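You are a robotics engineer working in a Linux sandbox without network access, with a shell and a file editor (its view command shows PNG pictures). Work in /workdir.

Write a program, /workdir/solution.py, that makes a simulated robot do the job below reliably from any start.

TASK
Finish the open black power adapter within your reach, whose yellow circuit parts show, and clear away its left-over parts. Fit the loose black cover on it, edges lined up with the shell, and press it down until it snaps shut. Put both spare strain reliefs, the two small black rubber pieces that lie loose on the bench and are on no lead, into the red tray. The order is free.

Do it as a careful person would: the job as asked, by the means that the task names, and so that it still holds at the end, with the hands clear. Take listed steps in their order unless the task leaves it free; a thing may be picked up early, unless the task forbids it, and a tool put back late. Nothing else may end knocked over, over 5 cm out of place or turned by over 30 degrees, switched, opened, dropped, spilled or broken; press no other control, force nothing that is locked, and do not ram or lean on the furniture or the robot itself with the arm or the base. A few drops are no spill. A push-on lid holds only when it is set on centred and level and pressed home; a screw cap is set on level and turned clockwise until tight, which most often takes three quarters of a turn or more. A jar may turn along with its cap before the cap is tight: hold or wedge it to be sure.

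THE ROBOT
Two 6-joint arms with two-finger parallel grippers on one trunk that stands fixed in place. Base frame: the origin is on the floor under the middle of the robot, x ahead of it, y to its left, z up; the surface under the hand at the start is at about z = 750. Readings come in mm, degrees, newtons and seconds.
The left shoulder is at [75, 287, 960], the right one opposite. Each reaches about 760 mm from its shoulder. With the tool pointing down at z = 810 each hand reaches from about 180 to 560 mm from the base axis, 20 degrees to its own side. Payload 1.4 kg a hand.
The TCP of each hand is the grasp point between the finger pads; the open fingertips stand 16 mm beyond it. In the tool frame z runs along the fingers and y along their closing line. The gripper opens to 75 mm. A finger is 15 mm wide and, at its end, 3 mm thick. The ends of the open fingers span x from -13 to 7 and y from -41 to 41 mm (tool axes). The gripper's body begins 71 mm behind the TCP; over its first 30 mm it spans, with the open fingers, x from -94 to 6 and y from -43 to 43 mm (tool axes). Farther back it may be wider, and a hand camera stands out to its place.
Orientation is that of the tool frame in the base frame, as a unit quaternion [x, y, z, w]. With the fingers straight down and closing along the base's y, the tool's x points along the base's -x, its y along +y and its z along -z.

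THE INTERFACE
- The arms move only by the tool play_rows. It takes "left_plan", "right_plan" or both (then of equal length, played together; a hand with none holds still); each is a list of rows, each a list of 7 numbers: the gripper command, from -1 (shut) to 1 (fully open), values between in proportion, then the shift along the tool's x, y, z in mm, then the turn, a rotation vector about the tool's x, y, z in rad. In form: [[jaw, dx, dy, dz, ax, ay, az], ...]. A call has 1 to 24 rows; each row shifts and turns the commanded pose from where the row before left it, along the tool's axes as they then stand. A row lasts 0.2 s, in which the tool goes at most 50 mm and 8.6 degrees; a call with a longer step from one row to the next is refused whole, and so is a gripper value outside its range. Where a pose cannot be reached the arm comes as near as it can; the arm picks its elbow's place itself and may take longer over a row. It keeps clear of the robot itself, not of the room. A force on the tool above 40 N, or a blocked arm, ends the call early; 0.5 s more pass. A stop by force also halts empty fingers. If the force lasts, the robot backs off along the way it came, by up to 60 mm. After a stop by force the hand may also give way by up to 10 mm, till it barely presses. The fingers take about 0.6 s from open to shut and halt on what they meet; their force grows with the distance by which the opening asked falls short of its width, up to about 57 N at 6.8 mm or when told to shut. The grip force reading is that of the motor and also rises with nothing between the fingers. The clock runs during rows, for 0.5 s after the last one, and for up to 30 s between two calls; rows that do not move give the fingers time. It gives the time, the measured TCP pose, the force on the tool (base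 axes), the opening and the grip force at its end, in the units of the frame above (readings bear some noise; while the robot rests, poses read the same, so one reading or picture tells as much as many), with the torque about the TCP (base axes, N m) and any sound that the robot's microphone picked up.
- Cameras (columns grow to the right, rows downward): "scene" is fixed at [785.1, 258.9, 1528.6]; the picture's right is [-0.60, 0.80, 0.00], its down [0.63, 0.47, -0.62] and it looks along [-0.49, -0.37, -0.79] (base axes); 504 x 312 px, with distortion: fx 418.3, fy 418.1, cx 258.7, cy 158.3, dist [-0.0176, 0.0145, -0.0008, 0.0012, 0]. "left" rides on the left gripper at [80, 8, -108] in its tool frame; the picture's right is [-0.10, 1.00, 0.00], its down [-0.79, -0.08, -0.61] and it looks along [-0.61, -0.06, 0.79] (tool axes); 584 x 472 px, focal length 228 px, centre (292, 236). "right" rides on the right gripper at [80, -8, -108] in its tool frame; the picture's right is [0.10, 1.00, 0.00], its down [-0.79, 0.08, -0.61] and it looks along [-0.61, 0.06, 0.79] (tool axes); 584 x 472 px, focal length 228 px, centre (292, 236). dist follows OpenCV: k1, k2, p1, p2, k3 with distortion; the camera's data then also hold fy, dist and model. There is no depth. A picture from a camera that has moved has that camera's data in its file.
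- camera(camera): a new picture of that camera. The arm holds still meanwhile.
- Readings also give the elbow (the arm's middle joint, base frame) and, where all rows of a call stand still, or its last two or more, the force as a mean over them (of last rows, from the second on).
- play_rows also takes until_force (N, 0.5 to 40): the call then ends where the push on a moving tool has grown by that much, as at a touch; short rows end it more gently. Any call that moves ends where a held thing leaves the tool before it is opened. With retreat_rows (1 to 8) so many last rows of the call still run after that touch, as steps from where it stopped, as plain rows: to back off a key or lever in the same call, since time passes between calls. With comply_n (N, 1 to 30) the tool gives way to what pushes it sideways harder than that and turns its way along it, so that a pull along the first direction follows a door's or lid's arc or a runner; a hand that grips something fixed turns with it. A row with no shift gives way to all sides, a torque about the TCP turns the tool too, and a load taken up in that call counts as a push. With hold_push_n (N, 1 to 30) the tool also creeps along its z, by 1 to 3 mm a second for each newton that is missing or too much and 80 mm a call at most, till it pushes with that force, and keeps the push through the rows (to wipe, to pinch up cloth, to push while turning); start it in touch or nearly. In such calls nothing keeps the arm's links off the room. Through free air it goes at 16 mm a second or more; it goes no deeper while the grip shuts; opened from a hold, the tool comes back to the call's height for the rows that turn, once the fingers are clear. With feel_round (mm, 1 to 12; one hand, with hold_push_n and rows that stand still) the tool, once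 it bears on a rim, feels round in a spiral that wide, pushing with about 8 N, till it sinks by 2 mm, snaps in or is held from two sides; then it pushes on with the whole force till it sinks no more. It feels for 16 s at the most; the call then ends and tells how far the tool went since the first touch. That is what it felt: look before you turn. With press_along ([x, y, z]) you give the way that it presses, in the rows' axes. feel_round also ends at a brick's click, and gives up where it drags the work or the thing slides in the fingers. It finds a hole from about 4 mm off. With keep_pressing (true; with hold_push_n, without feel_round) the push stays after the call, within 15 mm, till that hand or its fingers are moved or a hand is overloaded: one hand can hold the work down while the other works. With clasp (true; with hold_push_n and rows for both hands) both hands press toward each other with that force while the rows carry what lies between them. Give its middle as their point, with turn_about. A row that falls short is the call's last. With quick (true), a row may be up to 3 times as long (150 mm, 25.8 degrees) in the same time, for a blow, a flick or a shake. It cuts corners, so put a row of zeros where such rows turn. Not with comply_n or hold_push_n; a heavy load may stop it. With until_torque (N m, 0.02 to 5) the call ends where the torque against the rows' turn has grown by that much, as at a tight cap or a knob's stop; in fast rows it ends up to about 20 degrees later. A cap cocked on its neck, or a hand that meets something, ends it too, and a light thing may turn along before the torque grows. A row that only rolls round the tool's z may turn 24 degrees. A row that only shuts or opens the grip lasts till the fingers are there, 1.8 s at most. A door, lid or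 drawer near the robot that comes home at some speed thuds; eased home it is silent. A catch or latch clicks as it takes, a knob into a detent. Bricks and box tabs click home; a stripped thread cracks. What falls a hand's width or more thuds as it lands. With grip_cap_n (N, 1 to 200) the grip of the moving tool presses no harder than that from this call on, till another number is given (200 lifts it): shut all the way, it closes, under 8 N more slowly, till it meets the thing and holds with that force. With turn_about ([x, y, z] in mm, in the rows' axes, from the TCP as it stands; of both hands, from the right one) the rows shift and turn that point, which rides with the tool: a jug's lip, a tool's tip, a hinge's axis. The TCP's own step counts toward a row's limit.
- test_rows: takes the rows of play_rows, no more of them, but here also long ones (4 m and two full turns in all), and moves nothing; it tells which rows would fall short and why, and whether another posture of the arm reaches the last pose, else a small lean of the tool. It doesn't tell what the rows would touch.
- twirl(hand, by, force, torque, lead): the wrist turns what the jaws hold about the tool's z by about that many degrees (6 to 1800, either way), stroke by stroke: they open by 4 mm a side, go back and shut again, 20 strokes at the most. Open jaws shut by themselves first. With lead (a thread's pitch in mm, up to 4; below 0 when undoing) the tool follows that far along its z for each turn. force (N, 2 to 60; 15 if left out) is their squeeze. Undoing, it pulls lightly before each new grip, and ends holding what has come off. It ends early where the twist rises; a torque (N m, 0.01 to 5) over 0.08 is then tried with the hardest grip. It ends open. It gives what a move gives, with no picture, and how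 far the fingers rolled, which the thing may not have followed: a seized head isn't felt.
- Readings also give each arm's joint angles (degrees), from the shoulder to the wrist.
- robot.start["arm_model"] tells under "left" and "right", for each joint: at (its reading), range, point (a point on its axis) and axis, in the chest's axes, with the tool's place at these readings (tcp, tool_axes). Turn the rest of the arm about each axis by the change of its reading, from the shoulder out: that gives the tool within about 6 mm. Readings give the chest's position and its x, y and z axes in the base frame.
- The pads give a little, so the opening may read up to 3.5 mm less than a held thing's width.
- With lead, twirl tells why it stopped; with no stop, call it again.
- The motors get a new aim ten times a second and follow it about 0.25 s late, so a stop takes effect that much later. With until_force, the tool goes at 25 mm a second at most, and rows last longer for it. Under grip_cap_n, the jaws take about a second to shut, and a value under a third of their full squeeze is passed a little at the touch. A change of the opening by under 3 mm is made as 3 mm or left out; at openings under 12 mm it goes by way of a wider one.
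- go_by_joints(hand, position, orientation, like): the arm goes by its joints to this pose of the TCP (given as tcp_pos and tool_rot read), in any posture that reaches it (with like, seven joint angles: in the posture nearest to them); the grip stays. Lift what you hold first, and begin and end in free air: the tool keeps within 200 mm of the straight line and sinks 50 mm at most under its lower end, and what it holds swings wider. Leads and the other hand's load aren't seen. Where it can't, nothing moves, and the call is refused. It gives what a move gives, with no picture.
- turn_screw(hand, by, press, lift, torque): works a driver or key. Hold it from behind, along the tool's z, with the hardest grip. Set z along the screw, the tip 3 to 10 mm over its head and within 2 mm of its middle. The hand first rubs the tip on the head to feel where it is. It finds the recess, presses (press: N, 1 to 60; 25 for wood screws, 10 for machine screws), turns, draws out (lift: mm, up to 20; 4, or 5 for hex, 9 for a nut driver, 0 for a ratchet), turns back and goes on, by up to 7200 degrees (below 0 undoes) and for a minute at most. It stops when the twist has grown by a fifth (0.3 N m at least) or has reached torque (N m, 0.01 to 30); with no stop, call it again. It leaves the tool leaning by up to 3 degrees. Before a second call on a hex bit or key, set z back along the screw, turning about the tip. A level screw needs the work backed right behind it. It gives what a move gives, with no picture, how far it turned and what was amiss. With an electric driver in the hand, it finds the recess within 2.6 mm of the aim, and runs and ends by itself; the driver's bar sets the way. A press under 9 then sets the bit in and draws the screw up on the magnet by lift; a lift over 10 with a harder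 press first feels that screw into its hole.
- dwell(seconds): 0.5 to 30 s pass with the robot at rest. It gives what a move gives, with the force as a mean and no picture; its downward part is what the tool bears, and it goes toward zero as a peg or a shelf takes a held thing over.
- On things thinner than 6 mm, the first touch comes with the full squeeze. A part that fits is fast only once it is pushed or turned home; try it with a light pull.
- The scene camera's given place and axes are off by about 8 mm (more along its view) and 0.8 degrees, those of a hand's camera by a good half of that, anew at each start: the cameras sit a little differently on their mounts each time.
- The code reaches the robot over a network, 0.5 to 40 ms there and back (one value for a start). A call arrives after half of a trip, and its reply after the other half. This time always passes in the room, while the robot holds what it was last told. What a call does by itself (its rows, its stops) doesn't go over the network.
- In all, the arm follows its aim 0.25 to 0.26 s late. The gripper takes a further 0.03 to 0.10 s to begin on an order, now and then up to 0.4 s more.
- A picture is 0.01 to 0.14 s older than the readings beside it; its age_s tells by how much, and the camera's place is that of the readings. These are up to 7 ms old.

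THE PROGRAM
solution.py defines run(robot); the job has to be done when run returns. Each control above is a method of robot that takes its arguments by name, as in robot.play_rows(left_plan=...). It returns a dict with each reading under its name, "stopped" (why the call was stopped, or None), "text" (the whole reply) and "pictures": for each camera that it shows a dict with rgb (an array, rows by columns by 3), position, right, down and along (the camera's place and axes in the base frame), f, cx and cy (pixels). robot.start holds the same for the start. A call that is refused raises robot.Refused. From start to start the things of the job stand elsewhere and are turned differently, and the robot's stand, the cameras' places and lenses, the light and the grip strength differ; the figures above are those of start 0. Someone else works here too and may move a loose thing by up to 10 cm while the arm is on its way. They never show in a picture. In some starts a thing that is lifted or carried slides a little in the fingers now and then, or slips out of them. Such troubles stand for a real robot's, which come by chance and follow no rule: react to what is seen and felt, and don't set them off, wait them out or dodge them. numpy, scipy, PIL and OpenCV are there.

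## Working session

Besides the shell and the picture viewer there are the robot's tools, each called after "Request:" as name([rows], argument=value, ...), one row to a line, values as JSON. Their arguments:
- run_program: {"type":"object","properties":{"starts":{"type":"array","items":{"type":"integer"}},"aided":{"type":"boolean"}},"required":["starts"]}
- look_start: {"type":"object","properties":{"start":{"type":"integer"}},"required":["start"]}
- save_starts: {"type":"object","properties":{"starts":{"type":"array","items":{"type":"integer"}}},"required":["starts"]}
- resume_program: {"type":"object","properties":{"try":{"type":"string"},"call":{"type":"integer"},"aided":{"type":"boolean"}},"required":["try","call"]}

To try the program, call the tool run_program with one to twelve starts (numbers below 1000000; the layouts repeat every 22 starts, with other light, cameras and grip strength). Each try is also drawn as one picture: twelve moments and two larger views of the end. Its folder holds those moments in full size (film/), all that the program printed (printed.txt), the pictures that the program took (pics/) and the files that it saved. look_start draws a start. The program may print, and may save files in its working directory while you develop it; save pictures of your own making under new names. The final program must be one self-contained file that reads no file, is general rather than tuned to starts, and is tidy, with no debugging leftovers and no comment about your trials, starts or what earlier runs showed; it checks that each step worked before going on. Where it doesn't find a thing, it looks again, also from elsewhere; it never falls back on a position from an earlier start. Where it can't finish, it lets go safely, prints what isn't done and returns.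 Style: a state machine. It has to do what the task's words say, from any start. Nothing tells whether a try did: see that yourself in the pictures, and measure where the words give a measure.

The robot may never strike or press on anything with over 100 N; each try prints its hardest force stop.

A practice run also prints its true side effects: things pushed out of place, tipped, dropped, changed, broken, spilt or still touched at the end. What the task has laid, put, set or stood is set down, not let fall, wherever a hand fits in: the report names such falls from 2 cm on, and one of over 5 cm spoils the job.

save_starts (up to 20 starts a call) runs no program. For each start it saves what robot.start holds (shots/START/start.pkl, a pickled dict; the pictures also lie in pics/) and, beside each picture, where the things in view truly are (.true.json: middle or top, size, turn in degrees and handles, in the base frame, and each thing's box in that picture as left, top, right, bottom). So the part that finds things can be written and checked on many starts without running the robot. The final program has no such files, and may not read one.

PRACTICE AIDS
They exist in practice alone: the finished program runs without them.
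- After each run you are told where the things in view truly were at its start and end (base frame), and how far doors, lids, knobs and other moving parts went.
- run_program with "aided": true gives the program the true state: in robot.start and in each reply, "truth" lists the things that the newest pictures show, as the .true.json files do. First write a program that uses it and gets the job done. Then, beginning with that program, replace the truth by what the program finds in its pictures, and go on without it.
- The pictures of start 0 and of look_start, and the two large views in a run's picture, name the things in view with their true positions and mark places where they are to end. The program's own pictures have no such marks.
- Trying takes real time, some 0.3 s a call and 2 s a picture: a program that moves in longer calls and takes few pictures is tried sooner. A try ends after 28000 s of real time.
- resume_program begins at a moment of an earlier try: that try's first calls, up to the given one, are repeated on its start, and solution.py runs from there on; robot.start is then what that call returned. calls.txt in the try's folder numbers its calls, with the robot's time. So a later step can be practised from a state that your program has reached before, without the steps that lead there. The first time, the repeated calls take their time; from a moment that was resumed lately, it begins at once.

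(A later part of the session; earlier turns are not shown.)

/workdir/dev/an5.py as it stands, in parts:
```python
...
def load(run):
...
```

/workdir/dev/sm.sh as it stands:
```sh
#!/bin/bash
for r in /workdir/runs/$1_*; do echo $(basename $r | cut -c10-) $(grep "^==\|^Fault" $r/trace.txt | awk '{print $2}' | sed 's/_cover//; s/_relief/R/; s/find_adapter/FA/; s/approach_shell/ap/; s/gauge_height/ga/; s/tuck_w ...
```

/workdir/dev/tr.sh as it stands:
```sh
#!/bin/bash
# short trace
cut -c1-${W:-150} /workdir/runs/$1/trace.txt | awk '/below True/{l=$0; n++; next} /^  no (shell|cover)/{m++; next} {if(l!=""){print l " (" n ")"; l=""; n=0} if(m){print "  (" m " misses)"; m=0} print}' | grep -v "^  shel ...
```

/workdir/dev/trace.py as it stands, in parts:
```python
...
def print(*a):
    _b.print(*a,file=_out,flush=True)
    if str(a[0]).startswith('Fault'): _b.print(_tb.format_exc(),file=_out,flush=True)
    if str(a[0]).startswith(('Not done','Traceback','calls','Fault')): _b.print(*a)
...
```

Request:
run_program(starts=[339,340,341,342,343,344,345,346,347,348], aided=true)

```text
start 339: the program ran to its end; ended at 1801 s after 1937 calls; force stops 0; side effects: none; picture: runs/104_start339/film.png
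truly, at the start (base frame, mm): closed power adapter middle [559.0, 14.0, 772.0], turned -133.0 degrees; spare strain relief middle [440.0, -4.0, 754.0], turned -170.0 degrees; red reject tray middle [579.0, -204.0, 775.0], turned -130.0 degrees; spare strain relief middle [475.0, -38.0, 760.0], turned -170.0 degrees; white rag middle [291.0, -131.0, 762.0], its own corners [[376.0, -111.0, 760.0], [322.0, -137.0, 753.0], [262.0, -226.0, 758.0], [209.0, -41.0, 742.0]], 49% lying open; output lead middle [490.0, 99.0, 756.0]; strain relief middle [506.0, 41.0, 773.0], turned -133.0 degrees; white rag middle [436.0, -364.0, 764.0], its own corners [[517.0, -328.0, 755.0], [457.0, -353.0, 751.0], [336.0, -423.0, 753.0], [435.0, -242.0, 751.0]], 40% lying open; coiled lead middle [542.0, 180.0, 755.0], turned 47.0 degrees; plug lead middle [566.0, 226.0, 752.0]; adapter cover middle [629.0, 78.0, 765.0], turned -135.0 degrees
truly, at the end (base frame, mm): closed power adapter middle [536.0, 4.0, 772.0], turned -139.0 degrees; spare strain relief middle [566.0, -222.0, 758.0], turned -78.0 degrees; red reject tray middle [579.0, -204.0, 775.0], turned -130.0 degrees; spare strain relief middle [475.0, -38.0, 760.0], turned -170.0 degrees; white rag middle [291.0, -131.0, 762.0], its own corners [[376.0, -111.0, 760.0], [322.0, -137.0, 753.0], [262.0, -226.0, 758.0], [209.0, -41.0, 742.0]], 49% lying open; white rag middle [436.0, -364.0, 764.0], its own corners [[517.0, -328.0, 755.0], [457.0, -353.0, 751.0], [336.0, -423.0, 753.0], [435.0, -242.0, 751.0]], 40% lying open; strain relief middle [486.0, 38.0, 773.0], turned -143.0 degrees
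truly, parts that move: desk fan vanes turns from 0 (shut) to 180 (open) degrees: -0 at the start, -0 to -0 on the way, -0 at the end
Not done: the adapter's cover is not snapped shut.
Not done: 1 of the 2 spare strain reliefs lie in the tray.
calls 1938 pictures 286

start 340: the program ran to its end; ended at 404 s after 397 calls; force stops 0; side effects: none; picture: runs/104_start340/film.png
truly, at the start (base frame, mm): closed power adapter middle [489.0, 14.0, 772.0], turned -133.0 degrees; spare strain relief middle [382.0, 109.0, 754.0], turned 171.0 degrees; red reject tray middle [535.0, -168.0, 775.0], turned -134.0 degrees; spare strain relief middle [409.0, -117.0, 760.0], turned -37.0 degrees; white rag middle [220.0, -131.0, 762.0], its own corners [[306.0, -111.0, 760.0], [252.0, -137.0, 753.0], [191.0, -226.0, 758.0], [138.0, -41.0, 742.0]], 49% lying open; output lead middle [420.0, 99.0, 756.0]; strain relief middle [435.0, 41.0, 773.0], turned -133.0 degrees; white rag middle [366.0, -364.0, 764.0], its own corners [[446.0, -328.0, 755.0], [387.0, -353.0, 751.0], [265.0, -423.0, 753.0], [365.0, -242.0, 751.0]], 40% lying open; coiled lead middle [471.0, 180.0, 755.0], turned 47.0 degrees; plug lead middle [496.0, 226.0, 752.0]; adapter cover middle [559.0, 78.0, 765.0], turned -135.0 degrees; barrel plug middle [547.0, 260.0, 755.0], turned -135.0 degrees
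truly, at the end (base frame, mm): closed power adapter middle [489.0, 13.0, 772.0], turned -133.0 degrees; spare strain relief middle [524.0, -188.0, 758.0], turned 107.0 degrees; red reject tray middle [535.0, -170.0, 775.0], turned -134.0 degrees; spare strain relief middle [541.0, -168.0, 758.0], turned -76.0 degrees; white rag middle [366.0, -364.0, 764.0], its own corners [[446.0, -328.0, 755.0], [387.0, -353.0, 751.0], [265.0, -423.0, 753.0], [365.0, -242.0, 751.0]], 40% lying open; white rag middle [220.0, -131.0, 762.0], its own corners [[306.0, -111.0, 760.0], [252.0, -137.0, 753.0], [191.0, -226.0, 758.0], [138.0, -41.0, 742.0]], 49% lying open; adapter cover middle [489.0, 13.0, 784.0], turned -133.0 degrees; strain relief middle [436.0, 41.0, 773.0], turned -132.0 degrees; plug lead middle [496.0, 226.0, 752.0]; coiled lead middle [471.0, 180.0, 755.0], turned 47.0 degrees; output lead middle [420.0, 99.0, 756.0]; barrel plug middle [547.0, 260.0, 755.0], turned -135.0 degrees
truly, parts that move: desk fan speed dial turns from 0 (shut) to 120 (open) degrees: 0 at the start, 0 to 0 on the way, 0 at the end; desk fan vanes turns from 0 (shut) to 180 (open) degrees: -0 at the start, -0 to -0 on the way, -0 at the end
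calls 398 pictures 43

start 341: the program ran to its end; ended at 359 s after 374 calls; force stops 0; side effects: none; picture: runs/104_start341/film.png
truly, at the start (base frame, mm): closed power adapter middle [489.0, 84.0, 772.0], turned -133.0 degrees; spare strain relief middle [290.0, 85.0, 754.0], turned -105.0 degrees; red reject tray middle [573.0, -78.0, 775.0], turned -135.0 degrees; spare strain relief middle [517.0, 6.0, 760.0], turned -67.0 degrees; white rag middle [220.0, -60.0, 762.0], its own corners [[306.0, -40.0, 760.0], [252.0, -66.0, 753.0], [191.0, -156.0, 758.0], [138.0, 30.0, 742.0]], 49% lying open; strain relief middle [435.0, 112.0, 773.0], turned -133.0 degrees; output lead middle [419.0, 170.0, 756.0]; coiled lead middle [471.0, 250.0, 755.0], turned 47.0 degrees; plug lead middle [496.0, 296.0, 752.0]; adapter cover middle [559.0, 149.0, 765.0], turned -135.0 degrees; white rag middle [366.0, -293.0, 764.0], its own corners [[446.0, -257.0, 755.0], [387.0, -282.0, 751.0], [265.0, -352.0, 753.0], [365.0, -171.0, 751.0]], 40% lying open; barrel plug middle [547.0, 330.0, 755.0], turned -135.0 degrees
truly, at the end (base frame, mm): closed power adapter middle [488.0, 84.0, 772.0], turned -133.0 degrees; spare strain relief middle [557.0, -97.0, 758.0], turned -65.0 degrees; red reject tray middle [573.0, -77.0, 775.0], turned -135.0 degrees; spare strain relief middle [526.0, -93.0, 758.0], turned -66.0 degrees; white rag middle [366.0, -293.0, 764.0], its own corners [[446.0, -257.0, 755.0], [387.0, -282.0, 751.0], [265.0, -352.0, 753.0], [365.0, -171.0, 751.0]], 40% lying open; white rag middle [220.0, -60.0, 762.0], its own corners [[306.0, -40.0, 760.0], [252.0, -66.0, 753.0], [191.0, -156.0, 758.0], [138.0, 30.0,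 742.0]], 49% lying open; plug lead middle [496.0, 296.0, 752.0]; coiled lead middle [471.0, 250.0, 755.0], turned 47.0 degrees; output lead middle [419.0, 169.0, 756.0]; barrel plug middle [547.0, 330.0, 755.0], turned -135.0 degrees; adapter cover middle [488.0, 84.0, 784.0], turned -133.0 degrees
truly, parts that move: desk fan vanes turns from 0 (shut) to 180 (open) degrees: -0 at the start, -0 to -0 on the way, -0 at the end
calls 375 pictures 40

start 342: the program ran to its end; ended at 350 s after 365 calls; force stops 0; side effects: none; picture: runs/104_start342/film.png
truly, at the start (base frame, mm): closed power adapter middle [453.0, 49.0, 772.0], turned -133.0 degrees; spare strain relief middle [396.0, -25.0, 753.0], turned -25.0 degrees; red reject tray middle [557.0, -112.0, 775.0], turned -128.0 degrees; spare strain relief middle [366.0, 14.0, 760.0], turned 119.0 degrees; output lead middle [384.0, 134.0, 756.0]; strain relief middle [400.0, 77.0, 773.0], turned -133.0 degrees; white rag middle [185.0, -96.0, 762.0], its own corners [[270.0, -76.0, 760.0], [216.0, -102.0, 753.0], [156.0, -191.0, 758.0], [103.0, -5.0, 742.0]], 49% lying open; coiled lead middle [436.0, 215.0, 755.0], turned 47.0 degrees; white rag middle [330.0, -329.0, 764.0], its own corners [[411.0, -293.0, 755.0], [351.0, -317.0, 751.0], [230.0, -387.0, 753.0], [329.0, -207.0, 751.0]], 40% lying open; plug lead middle [460.0, 261.0, 752.0]; adapter cover middle [523.0, 113.0, 765.0], turned -135.0 degrees; barrel plug middle [512.0, 295.0, 755.0], turned -135.0 degrees; aluminium profile middle [672.0, -205.0, 770.0], turned -133.0 degrees
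truly, at the end (base frame, mm): closed power adapter middle [453.0, 49.0, 772.0], turned -133.0 degrees; spare strain relief middle [511.0, -135.0, 758.0], turned -131.0 degrees; red reject tray middle [558.0, -111.0, 775.0], turned -128.0 degrees; spare strain relief middle [551.0, -129.0, 758.0], turned 111.0 degrees; white rag middle [330.0, -329.0, 764.0], its own corners [[411.0, -293.0, 755.0], [351.0, -317.0, 751.0], [230.0, -387.0, 753.0], [329.0, -207.0, 751.0]], 40% lying open; white rag middle [185.0, -96.0, 762.0], its own corners [[270.0, -76.0, 760.0], [216.0, -102.0, 753.0], [156.0, -191.0, 758.0], [103.0, -5.0, 742.0]], 49% lying open; plug lead middle [460.0, 261.0, 752.0]; coiled lead middle [436.0, 215.0, 755.0], turned 47.0 degrees; barrel plug middle [512.0, 295.0, 755.0], turned -135.0 degrees; adapter cover middle [453.0, 49.0, 785.0], turned -133.0 degrees; strain relief middle [400.0, 77.0, 773.0], turned -133.0 degrees; output lead middle [384.0, 134.0, 756.0]; aluminium profile middle [672.0, -205.0, 770.0], turned -133.0 degrees
truly, parts that move: desk fan vanes turns from 0 (shut) to 180 (open) degrees: -0 at the start, -0 to -0 on the way, -0 at the end; desk fan speed dial turns from 0 (shut) to 120 (open) degrees: 0 at the start, 0 to 0 on the way, 0 at the end
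calls 366 pictures 39

start 343: the program ran to its end; ended at 504 s after 544 calls; force stops 0; side effects: none; picture: runs/104_start343/film.png
truly, at the start (base frame, mm): closed power adapter middle [559.0, 13.0, 772.0], turned -133.0 degrees; spare strain relief middle [408.0, -8.0, 754.0], turned -3.0 degrees; red reject tray middle [659.0, -160.0, 775.0], turned -135.0 degrees; spare strain relief middle [451.0, -39.0, 760.0], turned 113.0 degrees; white rag middle [291.0, -131.0, 762.0], its own corners [[376.0, -111.0, 760.0], [322.0, -137.0, 753.0], [262.0, -226.0, 758.0], [209.0, -41.0, 742.0]], 49% lying open; output lead middle [490.0, 99.0, 756.0]; strain relief middle [506.0, 41.0, 773.0], turned -133.0 degrees; coiled lead middle [542.0, 180.0, 755.0], turned 47.0 degrees; plug lead middle [566.0, 225.0, 752.0]; adapter cover middle [629.0, 78.0, 765.0], turned -135.0 degrees; white rag middle [436.0, -364.0, 764.0], its own corners [[517.0, -328.0, 755.0], [457.0, -353.0, 751.0], [336.0, -423.0, 753.0], [435.0, -242.0, 751.0]], 40% lying open
truly, at the end (base frame, mm): closed power adapter middle [565.0, 5.0, 772.0], turned -133.0 degrees; spare strain relief middle [681.0, -205.0, 758.0], turned -88.0 degrees; red reject tray middle [663.0, -159.0, 775.0], turned -134.0 degrees; spare strain relief middle [646.0, -175.0, 758.0], turned 104.0 degrees; white rag middle [291.0, -131.0, 762.0], its own corners [[376.0, -111.0, 760.0], [322.0, -137.0, 753.0], [262.0, -226.0, 758.0], [209.0, -41.0, 742.0]], 49% lying open; white rag middle [436.0, -364.0, 764.0], its own corners [[517.0, -328.0, 755.0], [457.0, -353.0, 751.0], [336.0, -423.0, 753.0], [435.0, -242.0, 751.0]], 40% lying open; strain relief middle [513.0, 33.0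, 773.0], turned -138.0 degrees; adapter cover middle [565.0, 5.0, 784.0], turned -133.0 degrees
truly, parts that move: desk fan vanes turns from 0 (shut) to 180 (open) degrees: -0 at the start, -0 to -0 on the way, -0 at the end
calls 545 pictures 53

start 344: the program ran to its end; ended at 354 s after 361 calls; force stops 0; side effects: none; picture: runs/104_start344/film.png
truly, at the start (base frame, mm): closed power adapter middle [489.0, -57.0, 772.0], turned -133.0 degrees; spare strain relief middle [292.0, -112.0, 754.0], turned -8.0 degrees; red reject tray middle [656.0, -150.0, 775.0], turned -133.0 degrees; spare strain relief middle [440.0, -171.0, 760.0], turned -17.0 degrees; white rag middle [220.0, -202.0, 762.0], its own corners [[306.0, -182.0, 760.0], [252.0, -208.0, 753.0], [191.0, -297.0, 758.0], [138.0, -111.0, 742.0]], 49% lying open; output lead middle [420.0, 28.0, 756.0]; strain relief middle [435.0, -29.0, 773.0], turned -133.0 degrees; coiled lead middle [471.0, 109.0, 755.0], turned 47.0 degrees; white rag middle [366.0, -435.0, 764.0], its own corners [[446.0, -399.0, 755.0], [386.0, -423.0, 751.0], [265.0, -494.0, 753.0], [365.0, -313.0, 751.0]], 40% lying open; plug lead middle [496.0, 155.0, 752.0]; adapter cover middle [559.0, 7.0, 765.0], turned -135.0 degrees; barrel plug middle [547.0, 189.0, 755.0], turned -135.0 degrees; aluminium profile middle [707.0, -311.0, 770.0], turned -133.0 degrees
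truly, at the end (base frame, mm): closed power adapter middle [490.0, -58.0, 772.0], turned -133.0 degrees; spare strain relief middle [680.0, -190.0, 758.0], turned -85.0 degrees; red reject tray middle [665.0, -148.0, 775.0], turned -133.0 degrees; spare strain relief middle [648.0, -156.0, 758.0], turned -76.0 degrees; white rag middle [220.0, -202.0, 762.0], its own corners [[306.0, -182.0, 760.0], [252.0, -208.0, 753.0], [191.0, -297.0, 758.0], [138.0, -111.0, 742.0]], 49% lying open; white rag middle [366.0, -435.0, 764.0], its own corners [[446.0, -399.0, 755.0], [386.0, -423.0, 751.0], [265.0, -494.0, 753.0], [365.0, -313.0, 751.0]], 40% lying open; adapter cover middle [490.0, -58.0, 784.0], turned -133.0 degrees; strain relief middle [436.0, -31.0, 773.0], turned -133.0 degrees; output lead middle [420.0, 27.0, 756.0]
truly, parts that move: desk fan vanes turns from 0 (shut) to 180 (open) degrees: -0 at the start, -0 to -0 on the way, -0 at the end; desk fan speed dial turns from 0 (shut) to 120 (open) degrees: 0 at the start, 0 to 0 on the way, 0 at the end
calls 362 pictures 42

start 345: the program ran to its end; ended at 313 s after 308 calls; force stops 0; side effects: none; picture: runs/104_start345/film.png
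truly, at the start (base frame, mm): closed power adapter middle [524.0, 49.0, 772.0], turned -133.0 degrees; spare strain relief middle [444.0, -61.0, 753.0], turned -63.0 degrees; red reject tray middle [573.0, -136.0, 775.0], turned 46.0 degrees; spare strain relief middle [487.0, -55.0, 760.0], turned 50.0 degrees; white rag middle [256.0, -96.0, 762.0], its own corners [[341.0, -76.0, 760.0], [287.0, -102.0, 753.0], [226.0, -191.0, 758.0], [174.0, -5.0, 742.0]], 49% lying open; desk fan middle [484.0, 684.0, 879.0], turned 130.0 degrees; desk fan vanes middle [523.0, 717.0, 932.0], turned to -0.0 degrees (shut 0.0, open 180.0); white rag middle [401.0, -329.0, 764.0], its own corners [[482.0, -293.0, 755.0], [422.0, -317.0, 751.0], [301.0, -387.0, 753.0], [400.0, -207.0, 751.0]], 40% lying open; strain relief middle [471.0, 77.0, 773.0], turned -133.0 degrees; plug lead middle [531.0, 261.0, 752.0]; desk fan cord middle [295.0, 771.0, 727.0]; coiled lead middle [506.0, 215.0, 755.0], turned 47.0 degrees; output lead middle [455.0, 134.0, 756.0]; barrel plug middle [582.0, 295.0, 755.0], turned -135.0 degrees
truly, at the end (base frame, mm): closed power adapter middle [524.0, 49.0, 772.0], turned -133.0 degrees; spare strain relief middle [524.0, -163.0, 758.0], turned -12.0 degrees; red reject tray middle [574.0, -136.0, 775.0], turned 46.0 degrees; spare strain relief middle [561.0, -155.0, 758.0], turned -71.0 degrees; white rag middle [401.0, -329.0, 764.0], its own corners [[482.0, -293.0, 755.0], [422.0, -317.0, 751.0], [301.0, -387.0, 753.0], [400.0, -207.0, 751.0]], 40% lying open; white rag middle [256.0, -96.0, 762.0], its own corners [[341.0, -76.0, 760.0], [287.0, -102.0, 753.0], [226.0, -191.0, 758.0], [174.0, -5.0, 742.0]], 49% lying open; adapter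 cover middle [524.0, 49.0, 784.0], turned -133.0 degrees; plug lead middle [531.0, 261.0, 752.0]; strain relief middle [471.0, 76.0, 773.0], turned -133.0 degrees; coiled lead middle [506.0, 215.0, 755.0], turned 47.0 degrees
truly, parts that move: desk fan vanes turns from 0 (shut) to 180 (open) degrees: -0 at the start, -0 to -0 on the way, -0 at the end
calls 309 pictures 37

start 346: the program ran to its end; ended at 346 s after 350 calls; force stops 0; side effects: none; picture: runs/104_start346/film.png
truly, at the start (base frame, mm): closed power adapter middle [453.0, 49.0, 772.0], turned -133.0 degrees; spare strain relief middle [342.0, 80.0, 754.0], turned 174.0 degrees; red reject tray middle [537.0, -113.0, 775.0], turned -135.0 degrees; spare strain relief middle [441.0, -71.0, 760.0], turned 138.0 degrees; strain relief middle [400.0, 77.0, 773.0], turned -133.0 degrees; output lead middle [384.0, 134.0, 756.0]; white rag middle [185.0, -96.0, 762.0], its own corners [[270.0, -76.0, 760.0], [216.0, -102.0, 753.0], [155.0, -191.0, 758.0], [103.0, -5.0, 742.0]], 49% lying open; coiled lead middle [436.0, 215.0, 755.0], turned 47.0 degrees; adapter cover middle [523.0, 113.0, 765.0], turned -135.0 degrees; plug lead middle [460.0, 261.0, 752.0]; white rag middle [330.0, -329.0, 764.0], its own corners [[411.0, -293.0, 755.0], [351.0, -317.0, 751.0], [230.0, -387.0, 753.0], [329.0, -207.0, 751.0]], 40% lying open; barrel plug middle [512.0, 295.0, 755.0], turned -135.0 degrees
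truly, at the end (base frame, mm): closed power adapter middle [454.0, 49.0, 772.0], turned -133.0 degrees; red reject tray middle [537.0, -113.0, 775.0], turned -135.0 degrees; spare strain relief middle [517.0, -139.0, 758.0], turned 22.0 degrees; white rag middle [330.0, -329.0, 764.0], its own corners [[411.0, -293.0, 755.0], [351.0, -317.0, 751.0], [230.0, -387.0, 753.0], [329.0, -207.0, 751.0]], 40% lying open; white rag middle [185.0, -96.0, 762.0], its own corners [[270.0, -76.0, 760.0], [216.0, -102.0, 753.0], [155.0, -191.0, 758.0], [103.0, -5.0, 742.0]], 49% lying open; plug lead middle [460.0, 261.0, 752.0]; coiled lead middle [436.0, 215.0, 755.0], turned 47.0 degrees; adapter cover middle [454.0, 49.0, 784.0], turned -133.0 degrees; barrel plug middle [512.0, 295.0, 755.0], turned -135.0 degrees; blue parts bin middle [467.0, -537.0, 1285.0], turned -135.0 degrees; strain relief middle [400.0, 77.0, 773.0], turned -132.0 degrees; output lead middle [384.0, 134.0, 756.0]; aluminium profile middle [672.0, -205.0, 770.0], turned -133.0 degrees
truly, parts that move: desk fan vanes turns from 0 (shut) to 180 (open) degrees: -0 at the start, -0 to -0 on the way, -0 at the end; desk fan speed dial turns from 0 (shut) to 120 (open) degrees: 0 at the start, 0 to 0 on the way, 0 at the end
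calls 351 pictures 43

start 347: the program ran to its end; ended at 413 s after 458 calls; force stops 0; side effects: none; picture: runs/104_start347/film.png
truly, at the start (base frame, mm): closed power adapter middle [524.0, 49.0, 772.0], turned -133.0 degrees; spare strain relief middle [365.0, 45.0, 754.0], turned -124.0 degrees; red reject tray middle [580.0, -129.0, 775.0], turned 46.0 degrees; spare strain relief middle [449.0, 8.0, 760.0], turned -20.0 degrees; white rag middle [256.0, -96.0, 762.0], its own corners [[341.0, -76.0, 760.0], [287.0, -102.0, 753.0], [226.0, -191.0, 758.0], [174.0, -5.0, 742.0]], 49% lying open; output lead middle [455.0, 134.0, 756.0]; strain relief middle [471.0, 77.0, 773.0], turned -133.0 degrees; white rag middle [401.0, -329.0, 764.0], its own corners [[482.0, -293.0, 755.0], [422.0, -317.0, 751.0], [301.0, -387.0, 753.0], [400.0, -207.0, 751.0]], 40% lying open; coiled lead middle [506.0, 215.0, 755.0], turned 47.0 degrees; plug lead middle [531.0, 261.0, 752.0]; adapter cover middle [594.0, 113.0, 765.0], turned -135.0 degrees; barrel plug middle [582.0, 295.0, 755.0], turned -135.0 degrees
truly, at the end (base frame, mm): closed power adapter middle [525.0, 49.0, 772.0], turned -133.0 degrees; spare strain relief middle [544.0, -151.0, 758.0], turned -70.0 degrees; red reject tray middle [580.0, -129.0, 775.0], turned 46.0 degrees; spare strain relief middle [570.0, -141.0, 758.0], turned -70.0 degrees; white rag middle [401.0, -329.0, 764.0], its own corners [[482.0, -293.0, 755.0], [422.0, -317.0, 751.0], [301.0, -387.0, 753.0], [400.0, -207.0, 751.0]], 40% lying open; white rag middle [256.0, -96.0, 762.0], its own corners [[341.0, -76.0, 760.0], [287.0, -102.0, 753.0], [226.0, -191.0, 758.0], [174.0, -5.0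, 742.0]], 49% lying open; adapter cover middle [525.0, 49.0, 784.0], turned -133.0 degrees; plug lead middle [531.0, 261.0, 752.0]; strain relief middle [472.0, 77.0, 773.0], turned -132.0 degrees; coiled lead middle [506.0, 215.0, 755.0], turned 47.0 degrees
truly, parts that move: desk fan vanes turns from 0 (shut) to 180 (open) degrees: -0 at the start, -0 to -0 on the way, -0 at the end
calls 459 pictures 42

start 348: the program ran to its end; ended at 344 s after 363 calls; force stops 0; side effects: none; picture: runs/104_start348/film.png
truly, at the start (base frame, mm): closed power adapter middle [489.0, 13.0, 772.0], turned -133.0 degrees; spare strain relief middle [289.0, 18.0, 754.0], turned -85.0 degrees; red reject tray middle [590.0, -153.0, 775.0], turned 49.0 degrees; spare strain relief middle [419.0, -39.0, 760.0], turned -54.0 degrees; output lead middle [420.0, 99.0, 756.0]; strain relief middle [435.0, 41.0, 773.0], turned -133.0 degrees; white rag middle [220.0, -131.0, 762.0], its own corners [[306.0, -111.0, 760.0], [252.0, -137.0, 753.0], [191.0, -226.0, 758.0], [138.0, -41.0, 742.0]], 49% lying open; coiled lead middle [471.0, 180.0, 755.0], turned 47.0 degrees; plug lead middle [496.0, 225.0, 752.0]; white rag middle [366.0, -364.0, 764.0], its own corners [[446.0, -328.0, 755.0], [386.0, -353.0, 751.0], [265.0, -423.0, 753.0], [365.0, -242.0, 751.0]], 40% lying open; adapter cover middle [559.0, 78.0, 765.0], turned -135.0 degrees; barrel plug middle [547.0, 259.0, 755.0], turned -135.0 degrees
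truly, at the end (base frame, mm): closed power adapter middle [488.0, 13.0, 772.0], turned -133.0 degrees; spare strain relief middle [568.0, -174.0, 758.0], turned -73.0 degrees; red reject tray middle [591.0, -153.0, 775.0], turned 49.0 degrees; spare strain relief middle [541.0, -178.0, 758.0], turned -71.0 degrees; white rag middle [366.0, -364.0, 764.0], its own corners [[446.0, -328.0, 755.0], [386.0, -353.0, 751.0], [265.0, -423.0, 753.0], [365.0, -242.0, 751.0]], 40% lying open; white rag middle [220.0, -131.0, 762.0], its own corners [[306.0, -111.0, 760.0], [252.0, -137.0, 753.0], [191.0, -226.0, 758.0], [138.0, -41.0, 742.0]], 49% lying open; adapter cover middle [488.0, 13.0, 784.0], turned -133.0 degrees; strain relief middle [435.0, 40.0, 773.0], turned -134.0 degrees; plug lead middle [496.0, 225.0, 752.0]; coiled lead middle [471.0, 180.0, 755.0], turned 47.0 degrees; barrel plug middle [547.0, 259.0, 755.0], turned -135.0 degrees; output lead middle [420.0, 98.0, 756.0]
truly, parts that move: desk fan vanes turns from 0 (shut) to 180 (open) degrees: -0 at the start, -0 to -0 on the way, -0 at the end; desk fan speed dial turns from 0 (shut) to 120 (open) degrees: 0 at the start, 0 to 0 on the way, 0 at the end
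calls 364 pictures 40
```

```bash
cd /workdir; dev/sm.sh 104 | cut -c1-900; W=170 dev/tr.sh 104_start339 150
```

```text
339 FA ap ga tw tw grip line_up seat line_up lay_aside FA ap tw tw grip line_up lay_aside FA ap tw grip line_up lay_aside FA ap tw grip line_up seat check [P] square press check square slide check square square square grip lay_aside FA ap tw grip FA grip FA grip FA grip FA grip FA grip FA grip line_up lay_aside FA ap tw grip FA grip line_up lay_aside FA ap tw tw tw tw tw tw tw tw grip FA grip FA grip FA grip FA grip FA grip line_up lay_aside FA ap tw grip FA grip FA grip FA grip FA grip FA grip FA grip FA grip FA grip FA grip FA grip FA grip FA grip FA grip FA grip FA grip FA grip FA grip FA grip FA grip FA ct [R] findR ct findR ct findR | bottoms 1
340 [A] [P] ct [R] findR gripR setR_aside [R] | bottoms 4
341 [A] [P] ct [R] [R] | bottoms 3
342 [A] [P] ct [R] [R] | bottoms 4
343 [A] square slide check grip lay_aside FA ap tw grip line_up seat check [P] ct [R] [R] | bottoms 2
344 [A] [P] ct [R] [R] | bottoms 2
345 [A] [P] ct [R] [R] | bottoms 2
346 [A] [P] ct [R] [R] | bottoms 2
347 [A] [P] ct [R] [R] | bottoms 4
348 [A] [P] ct [R] [R] | bottoms 2
== find_adapter #4
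== approach_shell #11
== gauge_height #15
  feel True tip z 759.6
  gauge True 3.1
== tuck_wire #31
== tuck_wire #52
== grip_cover #54
  grip 57.3
  seeming [-19.6 -11.5 755.4   0.   -0.1   2. ]
== line_up_cover #70
  #114 below True rel [ 1.2 -0.2 41.5  0.4 -0.4  0.1] shell (-17.8 -12.6 754.5 y2.0) (2)
== seat_cover #114
  creep failed [-0.5 -1.2 -2.6 -0.1  0.2 -0. ] F-2.7
  #164 below True rel [ 1.2 -0.2 28.4 -0.1 -0.2 -0.1] shell (-18.4 -10.4 754.5 y2.0) (2)
  creep failed [-1.6  0.1 -4.9  0.   0.1  0.2] F-2.6
  #193 below True rel [ 1.5  0.3 30.5 -0.1 -0.  -0.1] shell (-18.5 -10.7 754.5 y2.0) (1)
== line_up_cover #193
  #208 below True rel [ 0.8  1.1 42.8  0.  -4.5 -0. ] shell (-18.4 -10.0 754.3 y2.0) (1)
  creep failed [-7.4 -1.5 -7.5 -0.6  2.1  0.1] F-1.7
  #242 below True rel [ 8.6  2.3 49.6  0.6 -3.5  0.1] shell (-18.4 -10.5 754.2 y2.0) (1)
  creep failed [-10.5  -3.  -10.8  -0.7   2.8   0.1] F-2.9
  #256 below True rel [11.9  3.4 51.6  0.7 -2.8 -0. ] shell (-18.3 -10.9 754.0 y2.0) (1)
  creep failed [ -6.5  -2.4 -12.7  -0.4   1.8  -0.1] F-2.6
  #269 below True rel [ 7.5  2.1 53.6  0.4 -1.9  0. ] shell (-18.3 -10.4 754.0 y2.0) (1)
  creep failed [ -7.7  -2.7 -14.9  -0.5   2.    0. ] F-2.0
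  #281 below True rel [ 8.9  2.  54.9  0.4 -2.  -0. ] shell (-18.4 -9.7 754.2 y2.0) (1)
  creep failed [-10.2  -2.3 -18.4  -0.6   2.    0. ] F-1.1
  #293 below True rel [11.   2.9 58.9  0.5 -2.1  0. ] shell (-18.2 -10.3 754.1 y2.0) (1)
  creep failed [-6.3 -0.9 -9.6 -0.4  1.4  0.1] F-2.4
  #311 below True rel [ 6.5  1.9 49.9  0.4 -1.4  0. ] shell (-18.4 -11.2 754.2 y2.0) (1)
  creep failed [ -9.6  -4.  -16.9  -0.6   2.3  -0.1] F-0.2
  #324 below True rel [11.   2.9 57.6  0.6 -2.2  0. ] shell (-18.2 -10.0 754.1 y2.0) (1)
  creep failed [ -5.9  -1.2 -10.3  -0.6   1.4  -0. ] F-2.4
  #339 below True rel [ 6.6  2.2 50.5  0.5 -1.6  0.1] shell (-18.3 -10.8 754.1 y2.0) (1)
  creep failed [-0.8 -1.  -1.2 -0.1  0.6 -0.1] F0.0
  #380 held not seen
  #390 below True rel [ 2.4  0.8 42.9  0.1 -0.3  1.4] shell (-20.5 -11.3 754.1 y0.6) (1)
  creep failed [-3.1 -2.1 -9.6 -0.4  0.6 -0.5] F-0.6
  #399 below True rel [ 4.   1.3 49.8  0.4 -0.4  0.4] shell (-21.1 -10.1 754.1 y0.6) (1)
  creep failed [-0.9 -0.7 -1.1  0.1 -0.2 -0.1] F0.5
== lay_cover_aside #439
  feel True tip z 772.5
== find_adapter #458
== approach_shell #462
== tuck_wire #466
== tuck_wire #493
== grip_cover #495
  grip 57.4
  seeming [-25.6 -15.1 754.9   0.   -0.3   3.8]
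== line_up_cover #512
  #515 below False rel [ 0.2  1.5 40.1  0.3  0.4 -0.2] shell (-25.6 -15.1 754.9 y3.8)
  #532 below False rel [-0.4 -0.  40.7 -0.1  0.4 -0.3] shell (-25.6 -15.1 754.9 y3.8)
  #534 below False rel [-0.5 -0.  40.9 -0.1  0.4 -0.3] shell (-25.6 -15.1 754.9 y3.8)
== lay_cover_aside #534
  feel True tip z 760.5
== find_adapter #557
== approach_shell #561
== tuck_wire #565
== grip_cover #567
  grip 57.4
  seeming [-26.3 -13.  754.8   0.   -0.3   3.9]
== line_up_cover #585
  #588 below True rel [-1.2  2.1 42.4 -0.2  0.2 -0.6] shell (-26.5 -14.7 755.0 y3.9) (1)
  #600 below False rel [ 0.6  0.5 42.1  0.1 -0.3 -0.1] shell (-26.5 -14.7 755.0 y3.9)
  #604 below False rel [ 0.7  0.4 42.1  0.1 -0.3 -0.1] shell (-26.5 -14.7 755.0 y3.9)
  #606 below False rel [ 0.6  0.4 42.1  0.1 -0.3 -0.1] shell (-26.5 -14.7 755.0 y3.9)
== lay_cover_aside #606
  feel True tip z 766.1
== find_adapter #627
== approach_shell #631
== tuck_wire #635
== grip_cover #637
  grip 57.3
  seeming [-26.4 -12.8 754.6   0.   -0.3   3.8]
== line_up_cover #653
  #656 below True rel [-0.7  4.8 42.4 -0.   0.2 -0.4] shell (-26.2 -14.9 754.8 y3.8) (1)
  #666 below False rel [ 0.5  0.5 41.8  0.1  0.1  0. ] shell (-26.2 -14.9 754.8 y3.8)
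  #668 below True rel [ 0.4  0.6 41.7  0.1  0.2  0.1] shell (-26.2 -15.1 754.9 y3.8) (1)
== seat_cover #668
  #696 below False rel [-0.6  0.  27.5  0.1  0.  -0. ] shell (-26.2 -15.1 754.9 y3.8)
  #707 below False rel [ 0.6  0.5 26.8  0.3 -0.6 -0. ] shell (-26.2 -15.1 754.9 y3.8)
  #709 below False rel [ 0.5  0.4 26.8  0.2 -0.6 -0. ] shell (-26.2 -15.1 754.9 y3.8)
  #711 below False rel [ 0.3  0.4 26.8  0.2 -0.6 -0. ] shell (-26.2 -15.1 754.9 y3.8)
  #713 below False rel [ 0.2  0.4 26.8  0.3 -0.5 -0. ] shell (-26.2 -15.1 754.9 y3.8)
  #715 below False rel [ 0.2  0.4 26.7  0.3 -0.5 -0. ] shell (-26.2 -15.1 754.9 y3.8)
== check_cover #717
  #718 on shell [ 0.   0.  20.1 -1.1  2.4  0. ] truth [ 3.5 -0.9 20.5] yaw 1 tilt 2 | adapter [550.0, 19.0] -132 0
== square_cover #718
  creep failed [ -3.4  -1.8 -19.6  -0.   -0.2  -0.1] F-1.7
  #732 on shell [ 0.   0.  19.1 -0.6  2.2  0. ] truth [ 3.5 -0.9 20.5] yaw 1 tilt 2 | adapter [550.0, 19.0] -132 0
== press_cover #732
  feel True tip z 793.4
== check_cover #773
  #774 on shell [ 0.   0.  16.7 -0.   0.2  0. ] truth [ 6.4  0.4 17.5] yaw 2 tilt 0 | adapter [551.0, 18.0] -132 0
== square_cover #774
  grip 57.8
  #801 on shell [ 0.   0.  15.8  0.1  0.  -0. ] truth [ 7.1 -0.5 17.5] yaw 1 tilt 0 | adapter [549.0, 21.0] -131 0
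== press_cover #801
  feel True tip z 789.1
== check_cover #834
  #835 on shell [ 0.   0.  16.5  0.2  0.2 -0. ] truth [ 7.8  0.2 17.5] yaw 1 tilt 0 | adapter [551.0, 20.0] -131 0
== square_cover #835
  creep failed [ -4.7  -1.4 -18.4   0.2  -0.4   0.1] F-0.9
  #846 on shell [-9.7 -2.2 16.5 -0.6 -0.   0. ] truth [ 7.8  0.2 17.5] yaw 1 tilt 0 | adapter [551.0, 20.0] -131 0
== slide_cover #846
== check_cover #862
  #863 on shell [-8.3 -2.3 16.5 -0.   0.3  0.1] truth [ 7.8  0.2 17.5] yaw 1 tilt 0 | adapter [551.0, 20.0] -131 0
== square_cover #863
  creep failed [ -2.9  -0.9 -14.4   0.1  -0.7   0.1] F-2.5
  #871 on shell [-6.9 -1.1 15.   0.  -0.1  0.1] truth [ 7.8  0.2 17.5] yaw 1 tilt 0 | adapter [551.0, 20.0] -131 0
== square_cover #871
  creep failed [ 2.2  1.1 -8.5  0.4 -1.5  0.1] F-3.4
  #883 on shell [-10.   -2.4  16.4   0.4   0.3   0.1] truth [ 7.8  0.2 17.5] yaw 1 tilt 0 | adapter [551.0, 20.0] -131 0
== square_cover #883
  creep failed [ -5.2  -2.1 -21.1  -0.3  -0.2  -0.1] F-1.5
  #891 on shell [-6.1 -1.9 13.  -0.5 -0.1 -0. ] truth [ 7.8  0.2 17.5] yaw 1 tilt 0 | adapter [551.0, 20.0] -131 0
== grip_cover #891
  #896 on shell [-12.   -3.2  16.2   0.1  -0.2   0.2] truth [ 7.8  0.2 17.5] yaw 1 tilt 0 | adapter [551.0, 20.0] -131 0
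  #898 on shell [-9.2 -3.3 17.  -0.6 -0.2  0.9] truth [ 7.8  0.2 17.5] yaw 1 tilt 0 | adapter [551.0, 20.0] -131 0
  grip 57.5
  seeming [-10.8  -6.7 755.    0.    0.    4.7]
== lay_cover_aside #905
  feel True tip z 758.7
== find_adapter #940
== approach_shell #944
== tuck_wire #948
== grip_cover #950
  creep failed [ -5.5  -2.4 -15.6  -0.1   0.4   0.1] F-2.3
  seeming [-28.5 -11.  756.    0.    0.    3.9]
== find_adapter #963
== grip_cover #967
  creep failed [ -5.3   0.5 -11.8  -0.1   0.    0.1] F-2.1
  seeming [-28.3 -13.5 756.    0.    0.    4.2]
== find_adapter #979
  (1 misses)
  #983 on shell None truth [45.7 86.1 -0.5] yaw -2 tilt 0 | adapter [553.0, 20.0] -131 0
== grip_cover #985
  creep failed [ -4.   -3.1 -16.1  -0.1   0.1   0. ] F0.0
  seeming [-28.3 -14.2 756.    0.    0.    1.8]
== find_adapter #997
== grip_cover #1001
  creep failed [ -7.   -2.8 -17.1  -0.6   0.5  -0.1] F-1.9
  seeming [-28.5 -13.3 756.    0.    0.    4.5]
== find_adapter #1015
== grip_cover #1019
  creep failed [ -6.6  -2.5 -19.7  -0.5   0.4   0.2] F-0.2
  seeming [-28.4 -12.9 756.    0.    0.    4. ]
== find_adapter #1033
== grip_cover #1037
```

```bash
cd /workdir; cat dev/logtail.py; ls dev/*.py | tr '\n' ' ' | cut -c1-1500; cat dev/lead2.py | head -60
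```

```text
# ---- development only
import pickle as _pickle, traceback as _tb
np.set_printoptions(precision=1, suppress=True, linewidth=200)
class _Logged:
    def __init__(self, robot):
        self._robot, self.start, self.Refused, self.log = robot, robot.start, robot.Refused, [("start", {}, robot.start)]
    def __getattr__(self, name):
        def call(**kw):
            reply = getattr(self._robot, name)(**kw)
            self.log.append((name, kw, {k: v for k, v in reply.items() if k != "pictures" or "scene" in v}))
            extra = [l for l in reply["text"].split("\n") if not l.startswith(("left_", "right_", "chest", "clock", "left joints", "right joints", "taken", "went by", "stops so far"))]
            if extra: print("   #%d %s:" % (len(self.log) - 1, name), " | ".join(extra)[:300])
            return reply
        return call
_run = run
def run(robot):
    logged = _Logged(robot)
    try:
        _run(logged)
    except Exception:
        print(_tb.format_exc())
    finally:
        _pickle.dump(logged.log, open("log.pkl", "wb"))
dev/an1.py dev/an2.py dev/an3.py dev/an4.py dev/an5.py dev/an6.py dev/an7.py dev/an8.py dev/cal1.py dev/cal2.py dev/cal3.py dev/cal4.py dev/clean_103.py dev/cmdtrack.py dev/e1.py dev/e2.py dev/e3.py dev/e4.py dev/e5.py dev/e82.py dev/e83.py dev/e84.py dev/e85.py dev/e86.py dev/e87.py dev/ed.py dev/kin.py dev/lead.py dev/lead2.py dev/lib0.py dev/logtail.py dev/main.py dev/mont.py dev/off.py dev/plot.py dev/rect.py dev/rel.py dev/res.py dev/show.py dev/t1.py dev/t10.py dev/t100.py dev/t101.py dev/t102.py dev/t103.py dev/t104.py dev/t105.py dev/t106.py dev/t107.py dev/t108.py dev/t11.py dev/t12.py dev/t13.py dev/t14.py dev/t15.py dev/t16.py dev/t17.py dev/t18.py dev/t19.py dev/t2.py dev/t20.py dev/t21.py dev/t22.py dev/t23.py dev/t24.py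 dev/t25.py dev/t26.py dev/t27.py dev/t28.py dev/t29.py dev/t3.py dev/t30.py dev/t31.py dev/t32.py dev/t33.py dev/t34.py dev/t35.py dev/t36.py dev/t37.py dev/t38.py dev/t39.py dev/t4.py dev/t40.py dev/t41.py dev/t42.py dev/t43.py dev/t44.py dev/t45.py dev/t46.py dev/t47.py dev/t48.py dev/t49.py dev/t5.py dev/t50.py dev/t51.py dev/t52.py dev/t53.py dev/t54.py dev/t55.py dev/t56.py dev/t57.py dev/t58.py dev/t59.py dev/t6.py dev/t60.py dev/t61.py dev/t62.py dev/t63.py dev/t64.py dev/t65.py dev/t66.py dev/t67.py dev/t68.py dev/t69.py dev/t7.py dev/t70.py dev/t71.py dev/t72.py dev/t73.py dev/t74.py dev/t75.py dev/t76.py dev/t77.py dev/t8.py dev/t80.py dev/t81.py dev/t82.py dev/t83.py dev/t84.py dev/t85.py dev/t86.py dev/t87.py dev/t88.py dev/t89.py dev
from off import *
np.set_printoptions(precision=2,suppress=True,linewidth=200)
def data(run,pre=None,side='left'):
    L=pickle.load(open(f'../runs/{run}/log.pkl','rb'))
    if pre: L=pickle.load(open(f'../runs/{pre[0]}/log.pkl','rb'))[:pre[1]+1]+L[1:]
    r=R(); r.start=L[0][2]; a=Arm(r,side); c=a.read_pose; aim=a.joints.copy(); out=[]
    for i,(n,k,rep) in enumerate(L[1:],1):
        if n!='play_rows' or side+'_plan' not in k: continue
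        q0=a.joints.copy(); a.note(rep); a0=aim
        for row in k[side+'_plan']:
            c=c@frame(Rotation.from_rotvec(row[4:]).as_matrix(),row[1:4]); aim=a.inverse(c,aim)[0]
        if rep['stopped']: c=a.read_pose; aim=a.joints.copy()
        J=a.forward(a.joints)[1]; F=np.array(rep.get(side+'_mean force',rep[side+'_ft_force'])); F=np.array(rep[side+'_ft_force'])
        tau=-(J[:3].T@F/np.radians(1)/1000+J[3:].T@rep[side+'_wrist_torque'])
        out.append((i,aim-a0,a.joints-q0,aim-a.joints,tau,len(k[side+'_plan']),J,rep['clock']))
    return out
if __name__=='__main__':
    for i,da,dq,l,t,n,J,c in data(sys.argv[1],(sys.argv[2],int(sys.argv[3])) if len(sys.argv)>2 else None):
        e=l-t/Arm.STIFFNESS; print(i,n,c,'daim',da[1:3],'dq',dq[1:3],'true lead',(t/Arm.STIFFNESS)[:4],'extra',e[:4],(J@e)[:3].round(1))
```

```bash
cd /workdir; python3 - <<'EOF'
import pickle,numpy as np
log=pickle.load(open('runs/104_start339/log.pkl','rb'))
for i in list(range(950,964))+list(range(114,130)):
    n,k,r=log[i]
    if n=='camera': print(i,n); continue
    rows=np.array(k.get('left_plan',[[0]*7]))
    print(i,n[:4],len(rows),rows[:,1:].sum(0).round(2).tolist(),r['left_joint angles'],r['left_tcp_pos'],r['left_ft_force'],r['stopped'])
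print(log[960][2]['text'])
EOF
```

```text
950 camera
951 play 3 [0.0, 0.0, 0.0, 0.0, 0.0, 0.0] [27.8, 54.1, 0.0, 63.1, 40.2, 84.7, -15.1] [529.1, 47.6, 818.2] [0.6, -0.8, 1.7] None
952 play 5 [-28.79, 1.36, -55.4, -0.02, -0.02, -0.0] [27.9, 52.8, 0.0, 55.0, 49.6, 84.7, -15.1] [531.2, 46.4, 863.6] [-0.3, -0.3, -2.3] None
953 play 4 [-52.28, 83.07, 47.61, 0.03, -0.32, 0.03] [19.9, 63.0, 0.0, 41.7, 35.3, 73.7, -19.9] [640.2, 56.1, 867.3] [-12.5, 3.5, -0.7] None
954 play 1 [10.7, -3.22, 12.96, -0.0, -0.01, 0.01] [20.1, 63.3, 0.0, 46.9, 30.2, 73.8, -20.0] [637.4, 55.0, 840.9] [-4.9, 1.1, -0.7] None
955 camera
956 play 3 [33.33, 2.64, 27.68, -0.02, 0.02, 0.01] [19.9, 63.8, 0.0, 52.7, 22.8, 74.4, -20.7] [639.9, 59.3, 813.2] [5.3, -2.4, 1.8] None
957 camera
958 play 3 [13.23, 1.8, 12.9, -0.01, 0.0, -0.0] [19.8, 66.0, 0.0, 53.0, 20.6, 74.4, -20.9] [641.3, 59.9, 793.3] [1.2, -0.8, 1.4] None
959 play 1 [0.68, -2.37, 1.28, 0.0, 0.0, -0.0] [19.8, 66.0, 0.0, 54.1, 19.9, 74.6, -20.8] [638.5, 61.0, 787.4] [-9.2, 3.8, 2.2] None
960 play 1 [1.0, -0.32, 0.67, -0.0, 0.0, 0.0] [19.9, 66.1, 0.0, 54.2, 19.5, 74.5, -20.8] [638.2, 59.9, 786.4] [0.2, -1.0, 1.9] None
961 play 1 [1.77, 1.53, 0.28, -0.0, 0.0, -0.0] [19.8, 66.1, 0.0, 54.3, 19.4, 74.5, -20.8] [638.6, 60.2, 786.3] [1.3, 0.0, 1.7] None
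962 play 2 [-23.37, 1.34, -12.71, -0.0, -0.03, 0.01] [19.8, 65.9, 0.0, 51.7, 21.7, 74.5, -20.8] [643.3, 58.7, 800.5] [-5.6, 1.6, -2.3] None
963 play 3 [0.0, 0.0, 0.0, 0.0, 0.0, 0.0] [19.9, 65.9, 0.0, 51.7, 21.6, 74.5, -20.8] [643.1, 58.1, 799.9] [-5.2, 1.8, -0.9] None
114 camera
115 play 1 [7.33, 0.76, 6.21, 0.0, 0.01, 0.0] [28.6, 49.6, 0.0, 75.8, 17.8, 81.6, -14.6] [550.2, 17.5, 820.9] [-1.5, 0.8, 1.5] None
116 play 1 [3.15, 0.57, 2.66, 0.0, 0.0, -0.0] [28.5, 49.8, 0.0, 76.0, 17.4, 81.4, -14.9] [550.3, 18.4, 818.0] [-2.8, 2.2, 1.4] None
117 play 1 [0.25, -1.58, 2.46, 0.0, -0.0, -0.0] [28.6, 50.0, 0.0, 76.1, 16.7, 81.5, -14.8] [551.4, 16.6, 816.9] [-1.6, 1.0, 1.9] None
118 play 1 [0.24, 1.31, 2.41, -0.0, -0.01, -0.0] [28.6, 50.5, 0.0, 75.8, 16.6, 81.5, -14.8] [551.6, 16.5, 813.5] [-8.4, 5.2, 1.8] None
119 play 1 [-1.27, 0.1, -1.19, -0.0, -0.0, -0.0] [28.4, 50.7, 0.0, 75.8, 16.5, 81.2, -14.8] [552.3, 17.3, 812.4] [-0.3, -0.3, 1.5] None
120 play 1 [1.53, -1.08, -0.03, 0.0, 0.0, -0.0] [28.5, 50.7, 0.0, 75.8, 16.5, 81.3, -14.8] [551.9, 16.9, 812.2] [1.3, -0.8, 0.5] None
121 play 1 [1.38, -1.29, 0.19, 0.0, 0.0, -0.0] [28.5, 50.7, 0.0, 76.0, 16.1, 81.3, -14.8] [551.9, 16.3, 811.4] [-5.1, 3.0, 1.7] None
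122 play 1 [-1.54, 0.48, -0.55, 0.0, -0.0, -0.0] [28.6, 50.7, 0.0, 75.9, 16.4, 81.3, -14.8] [551.4, 16.3, 811.8] [-4.8, 2.1, 0.3] None
123 play 1 [0.63, -0.32, 0.21, 0.0, 0.0, -0.0] [28.5, 50.7, 0.0, 75.9, 16.4, 81.2, -14.7] [551.9, 16.8, 812.1] [-2.0, 1.4, 0.5] None
124 play 1 [1.05, -0.29, 0.28, -0.0, 0.0, 0.0] [28.5, 50.7, 0.0, 75.9, 16.4, 81.2, -14.7] [551.9, 16.7, 812.2] [2.0, -0.9, 0.2] None
125 play 1 [1.14, -0.54, 0.28, 0.0, 0.0, 0.0] [28.5, 50.7, 0.0, 76.0, 16.2, 81.2, -14.7] [551.6, 16.1, 811.8] [-1.7, 0.0, -0.8] None
126 play 1 [1.59, 0.47, -0.07, -0.0, 0.0, -0.0] [28.6, 50.7, 0.0, 76.0, 16.1, 81.2, -14.7] [551.7, 15.9, 811.7] [2.7, -1.5, 0.6] None
127 play 1 [1.35, 0.02, -0.02, 0.0, 0.0, -0.0] [28.6, 50.7, 0.0, 76.1, 15.9, 81.2, -14.7] [551.7, 15.6, 811.3] [-3.0, 1.6, 1.1] None
128 play 1 [-2.65, 0.64, -0.71, -0.0, -0.0, 0.0] [28.6, 50.7, 0.0, 76.1, 15.9, 81.2, -14.8] [551.8, 15.5, 811.4] [-4.8, 2.1, 0.1] None
129 play 1 [-0.82, 1.07, -0.55, -0.0, -0.0, -0.0] [28.5, 50.7, 0.0, 76.1, 15.9, 81.2, -14.8] [552.2, 16.2, 811.6] [-4.3, 2.7, 0.6] None
clock: 814.9
left_tcp_pos: [638.2, 59.9, 786.4]
left_tool_rot: [0.367, 0.857, -0.124, 0.342]
left_ft_force: [0.2, -1.0, 1.9]
left_wrist_torque: [0.01, 0.08, -0.02]
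left_width: 75.0
left_gripper_force: 0.0
left_joint angles: [19.9, 66.1, 0.0, 54.2, 19.5, 74.5, -20.8]
left_elbow: [305.9, 211.0, 1067.1]
right_tcp_pos: [304.4, -260.7, 1000.4]
right_tool_rot: [-0.001, 1.0, -0.003, -0.001]
right_ft_force: [0.7, -0.2, -0.9]
right_wrist_torque: [-0.02, 0.0, 0.01]
right_width: 75.0
right_gripper_force: 0.1
right_joint angles: [7.9, 4.4, 0.0, 95.4, 80.4, 90.3, 7.8]
right_elbow: [100.2, -294.1, 1223.0]
left joints allow a turn about the tool's z of: [90.0, -140.0]
chest position: [-0.1, 0.1, 959.9]
chest axes: [[1.0, 0.0, 0.0], [0.0, 1.0, 0.0], [0.0, 0.0, 1.0]]
```

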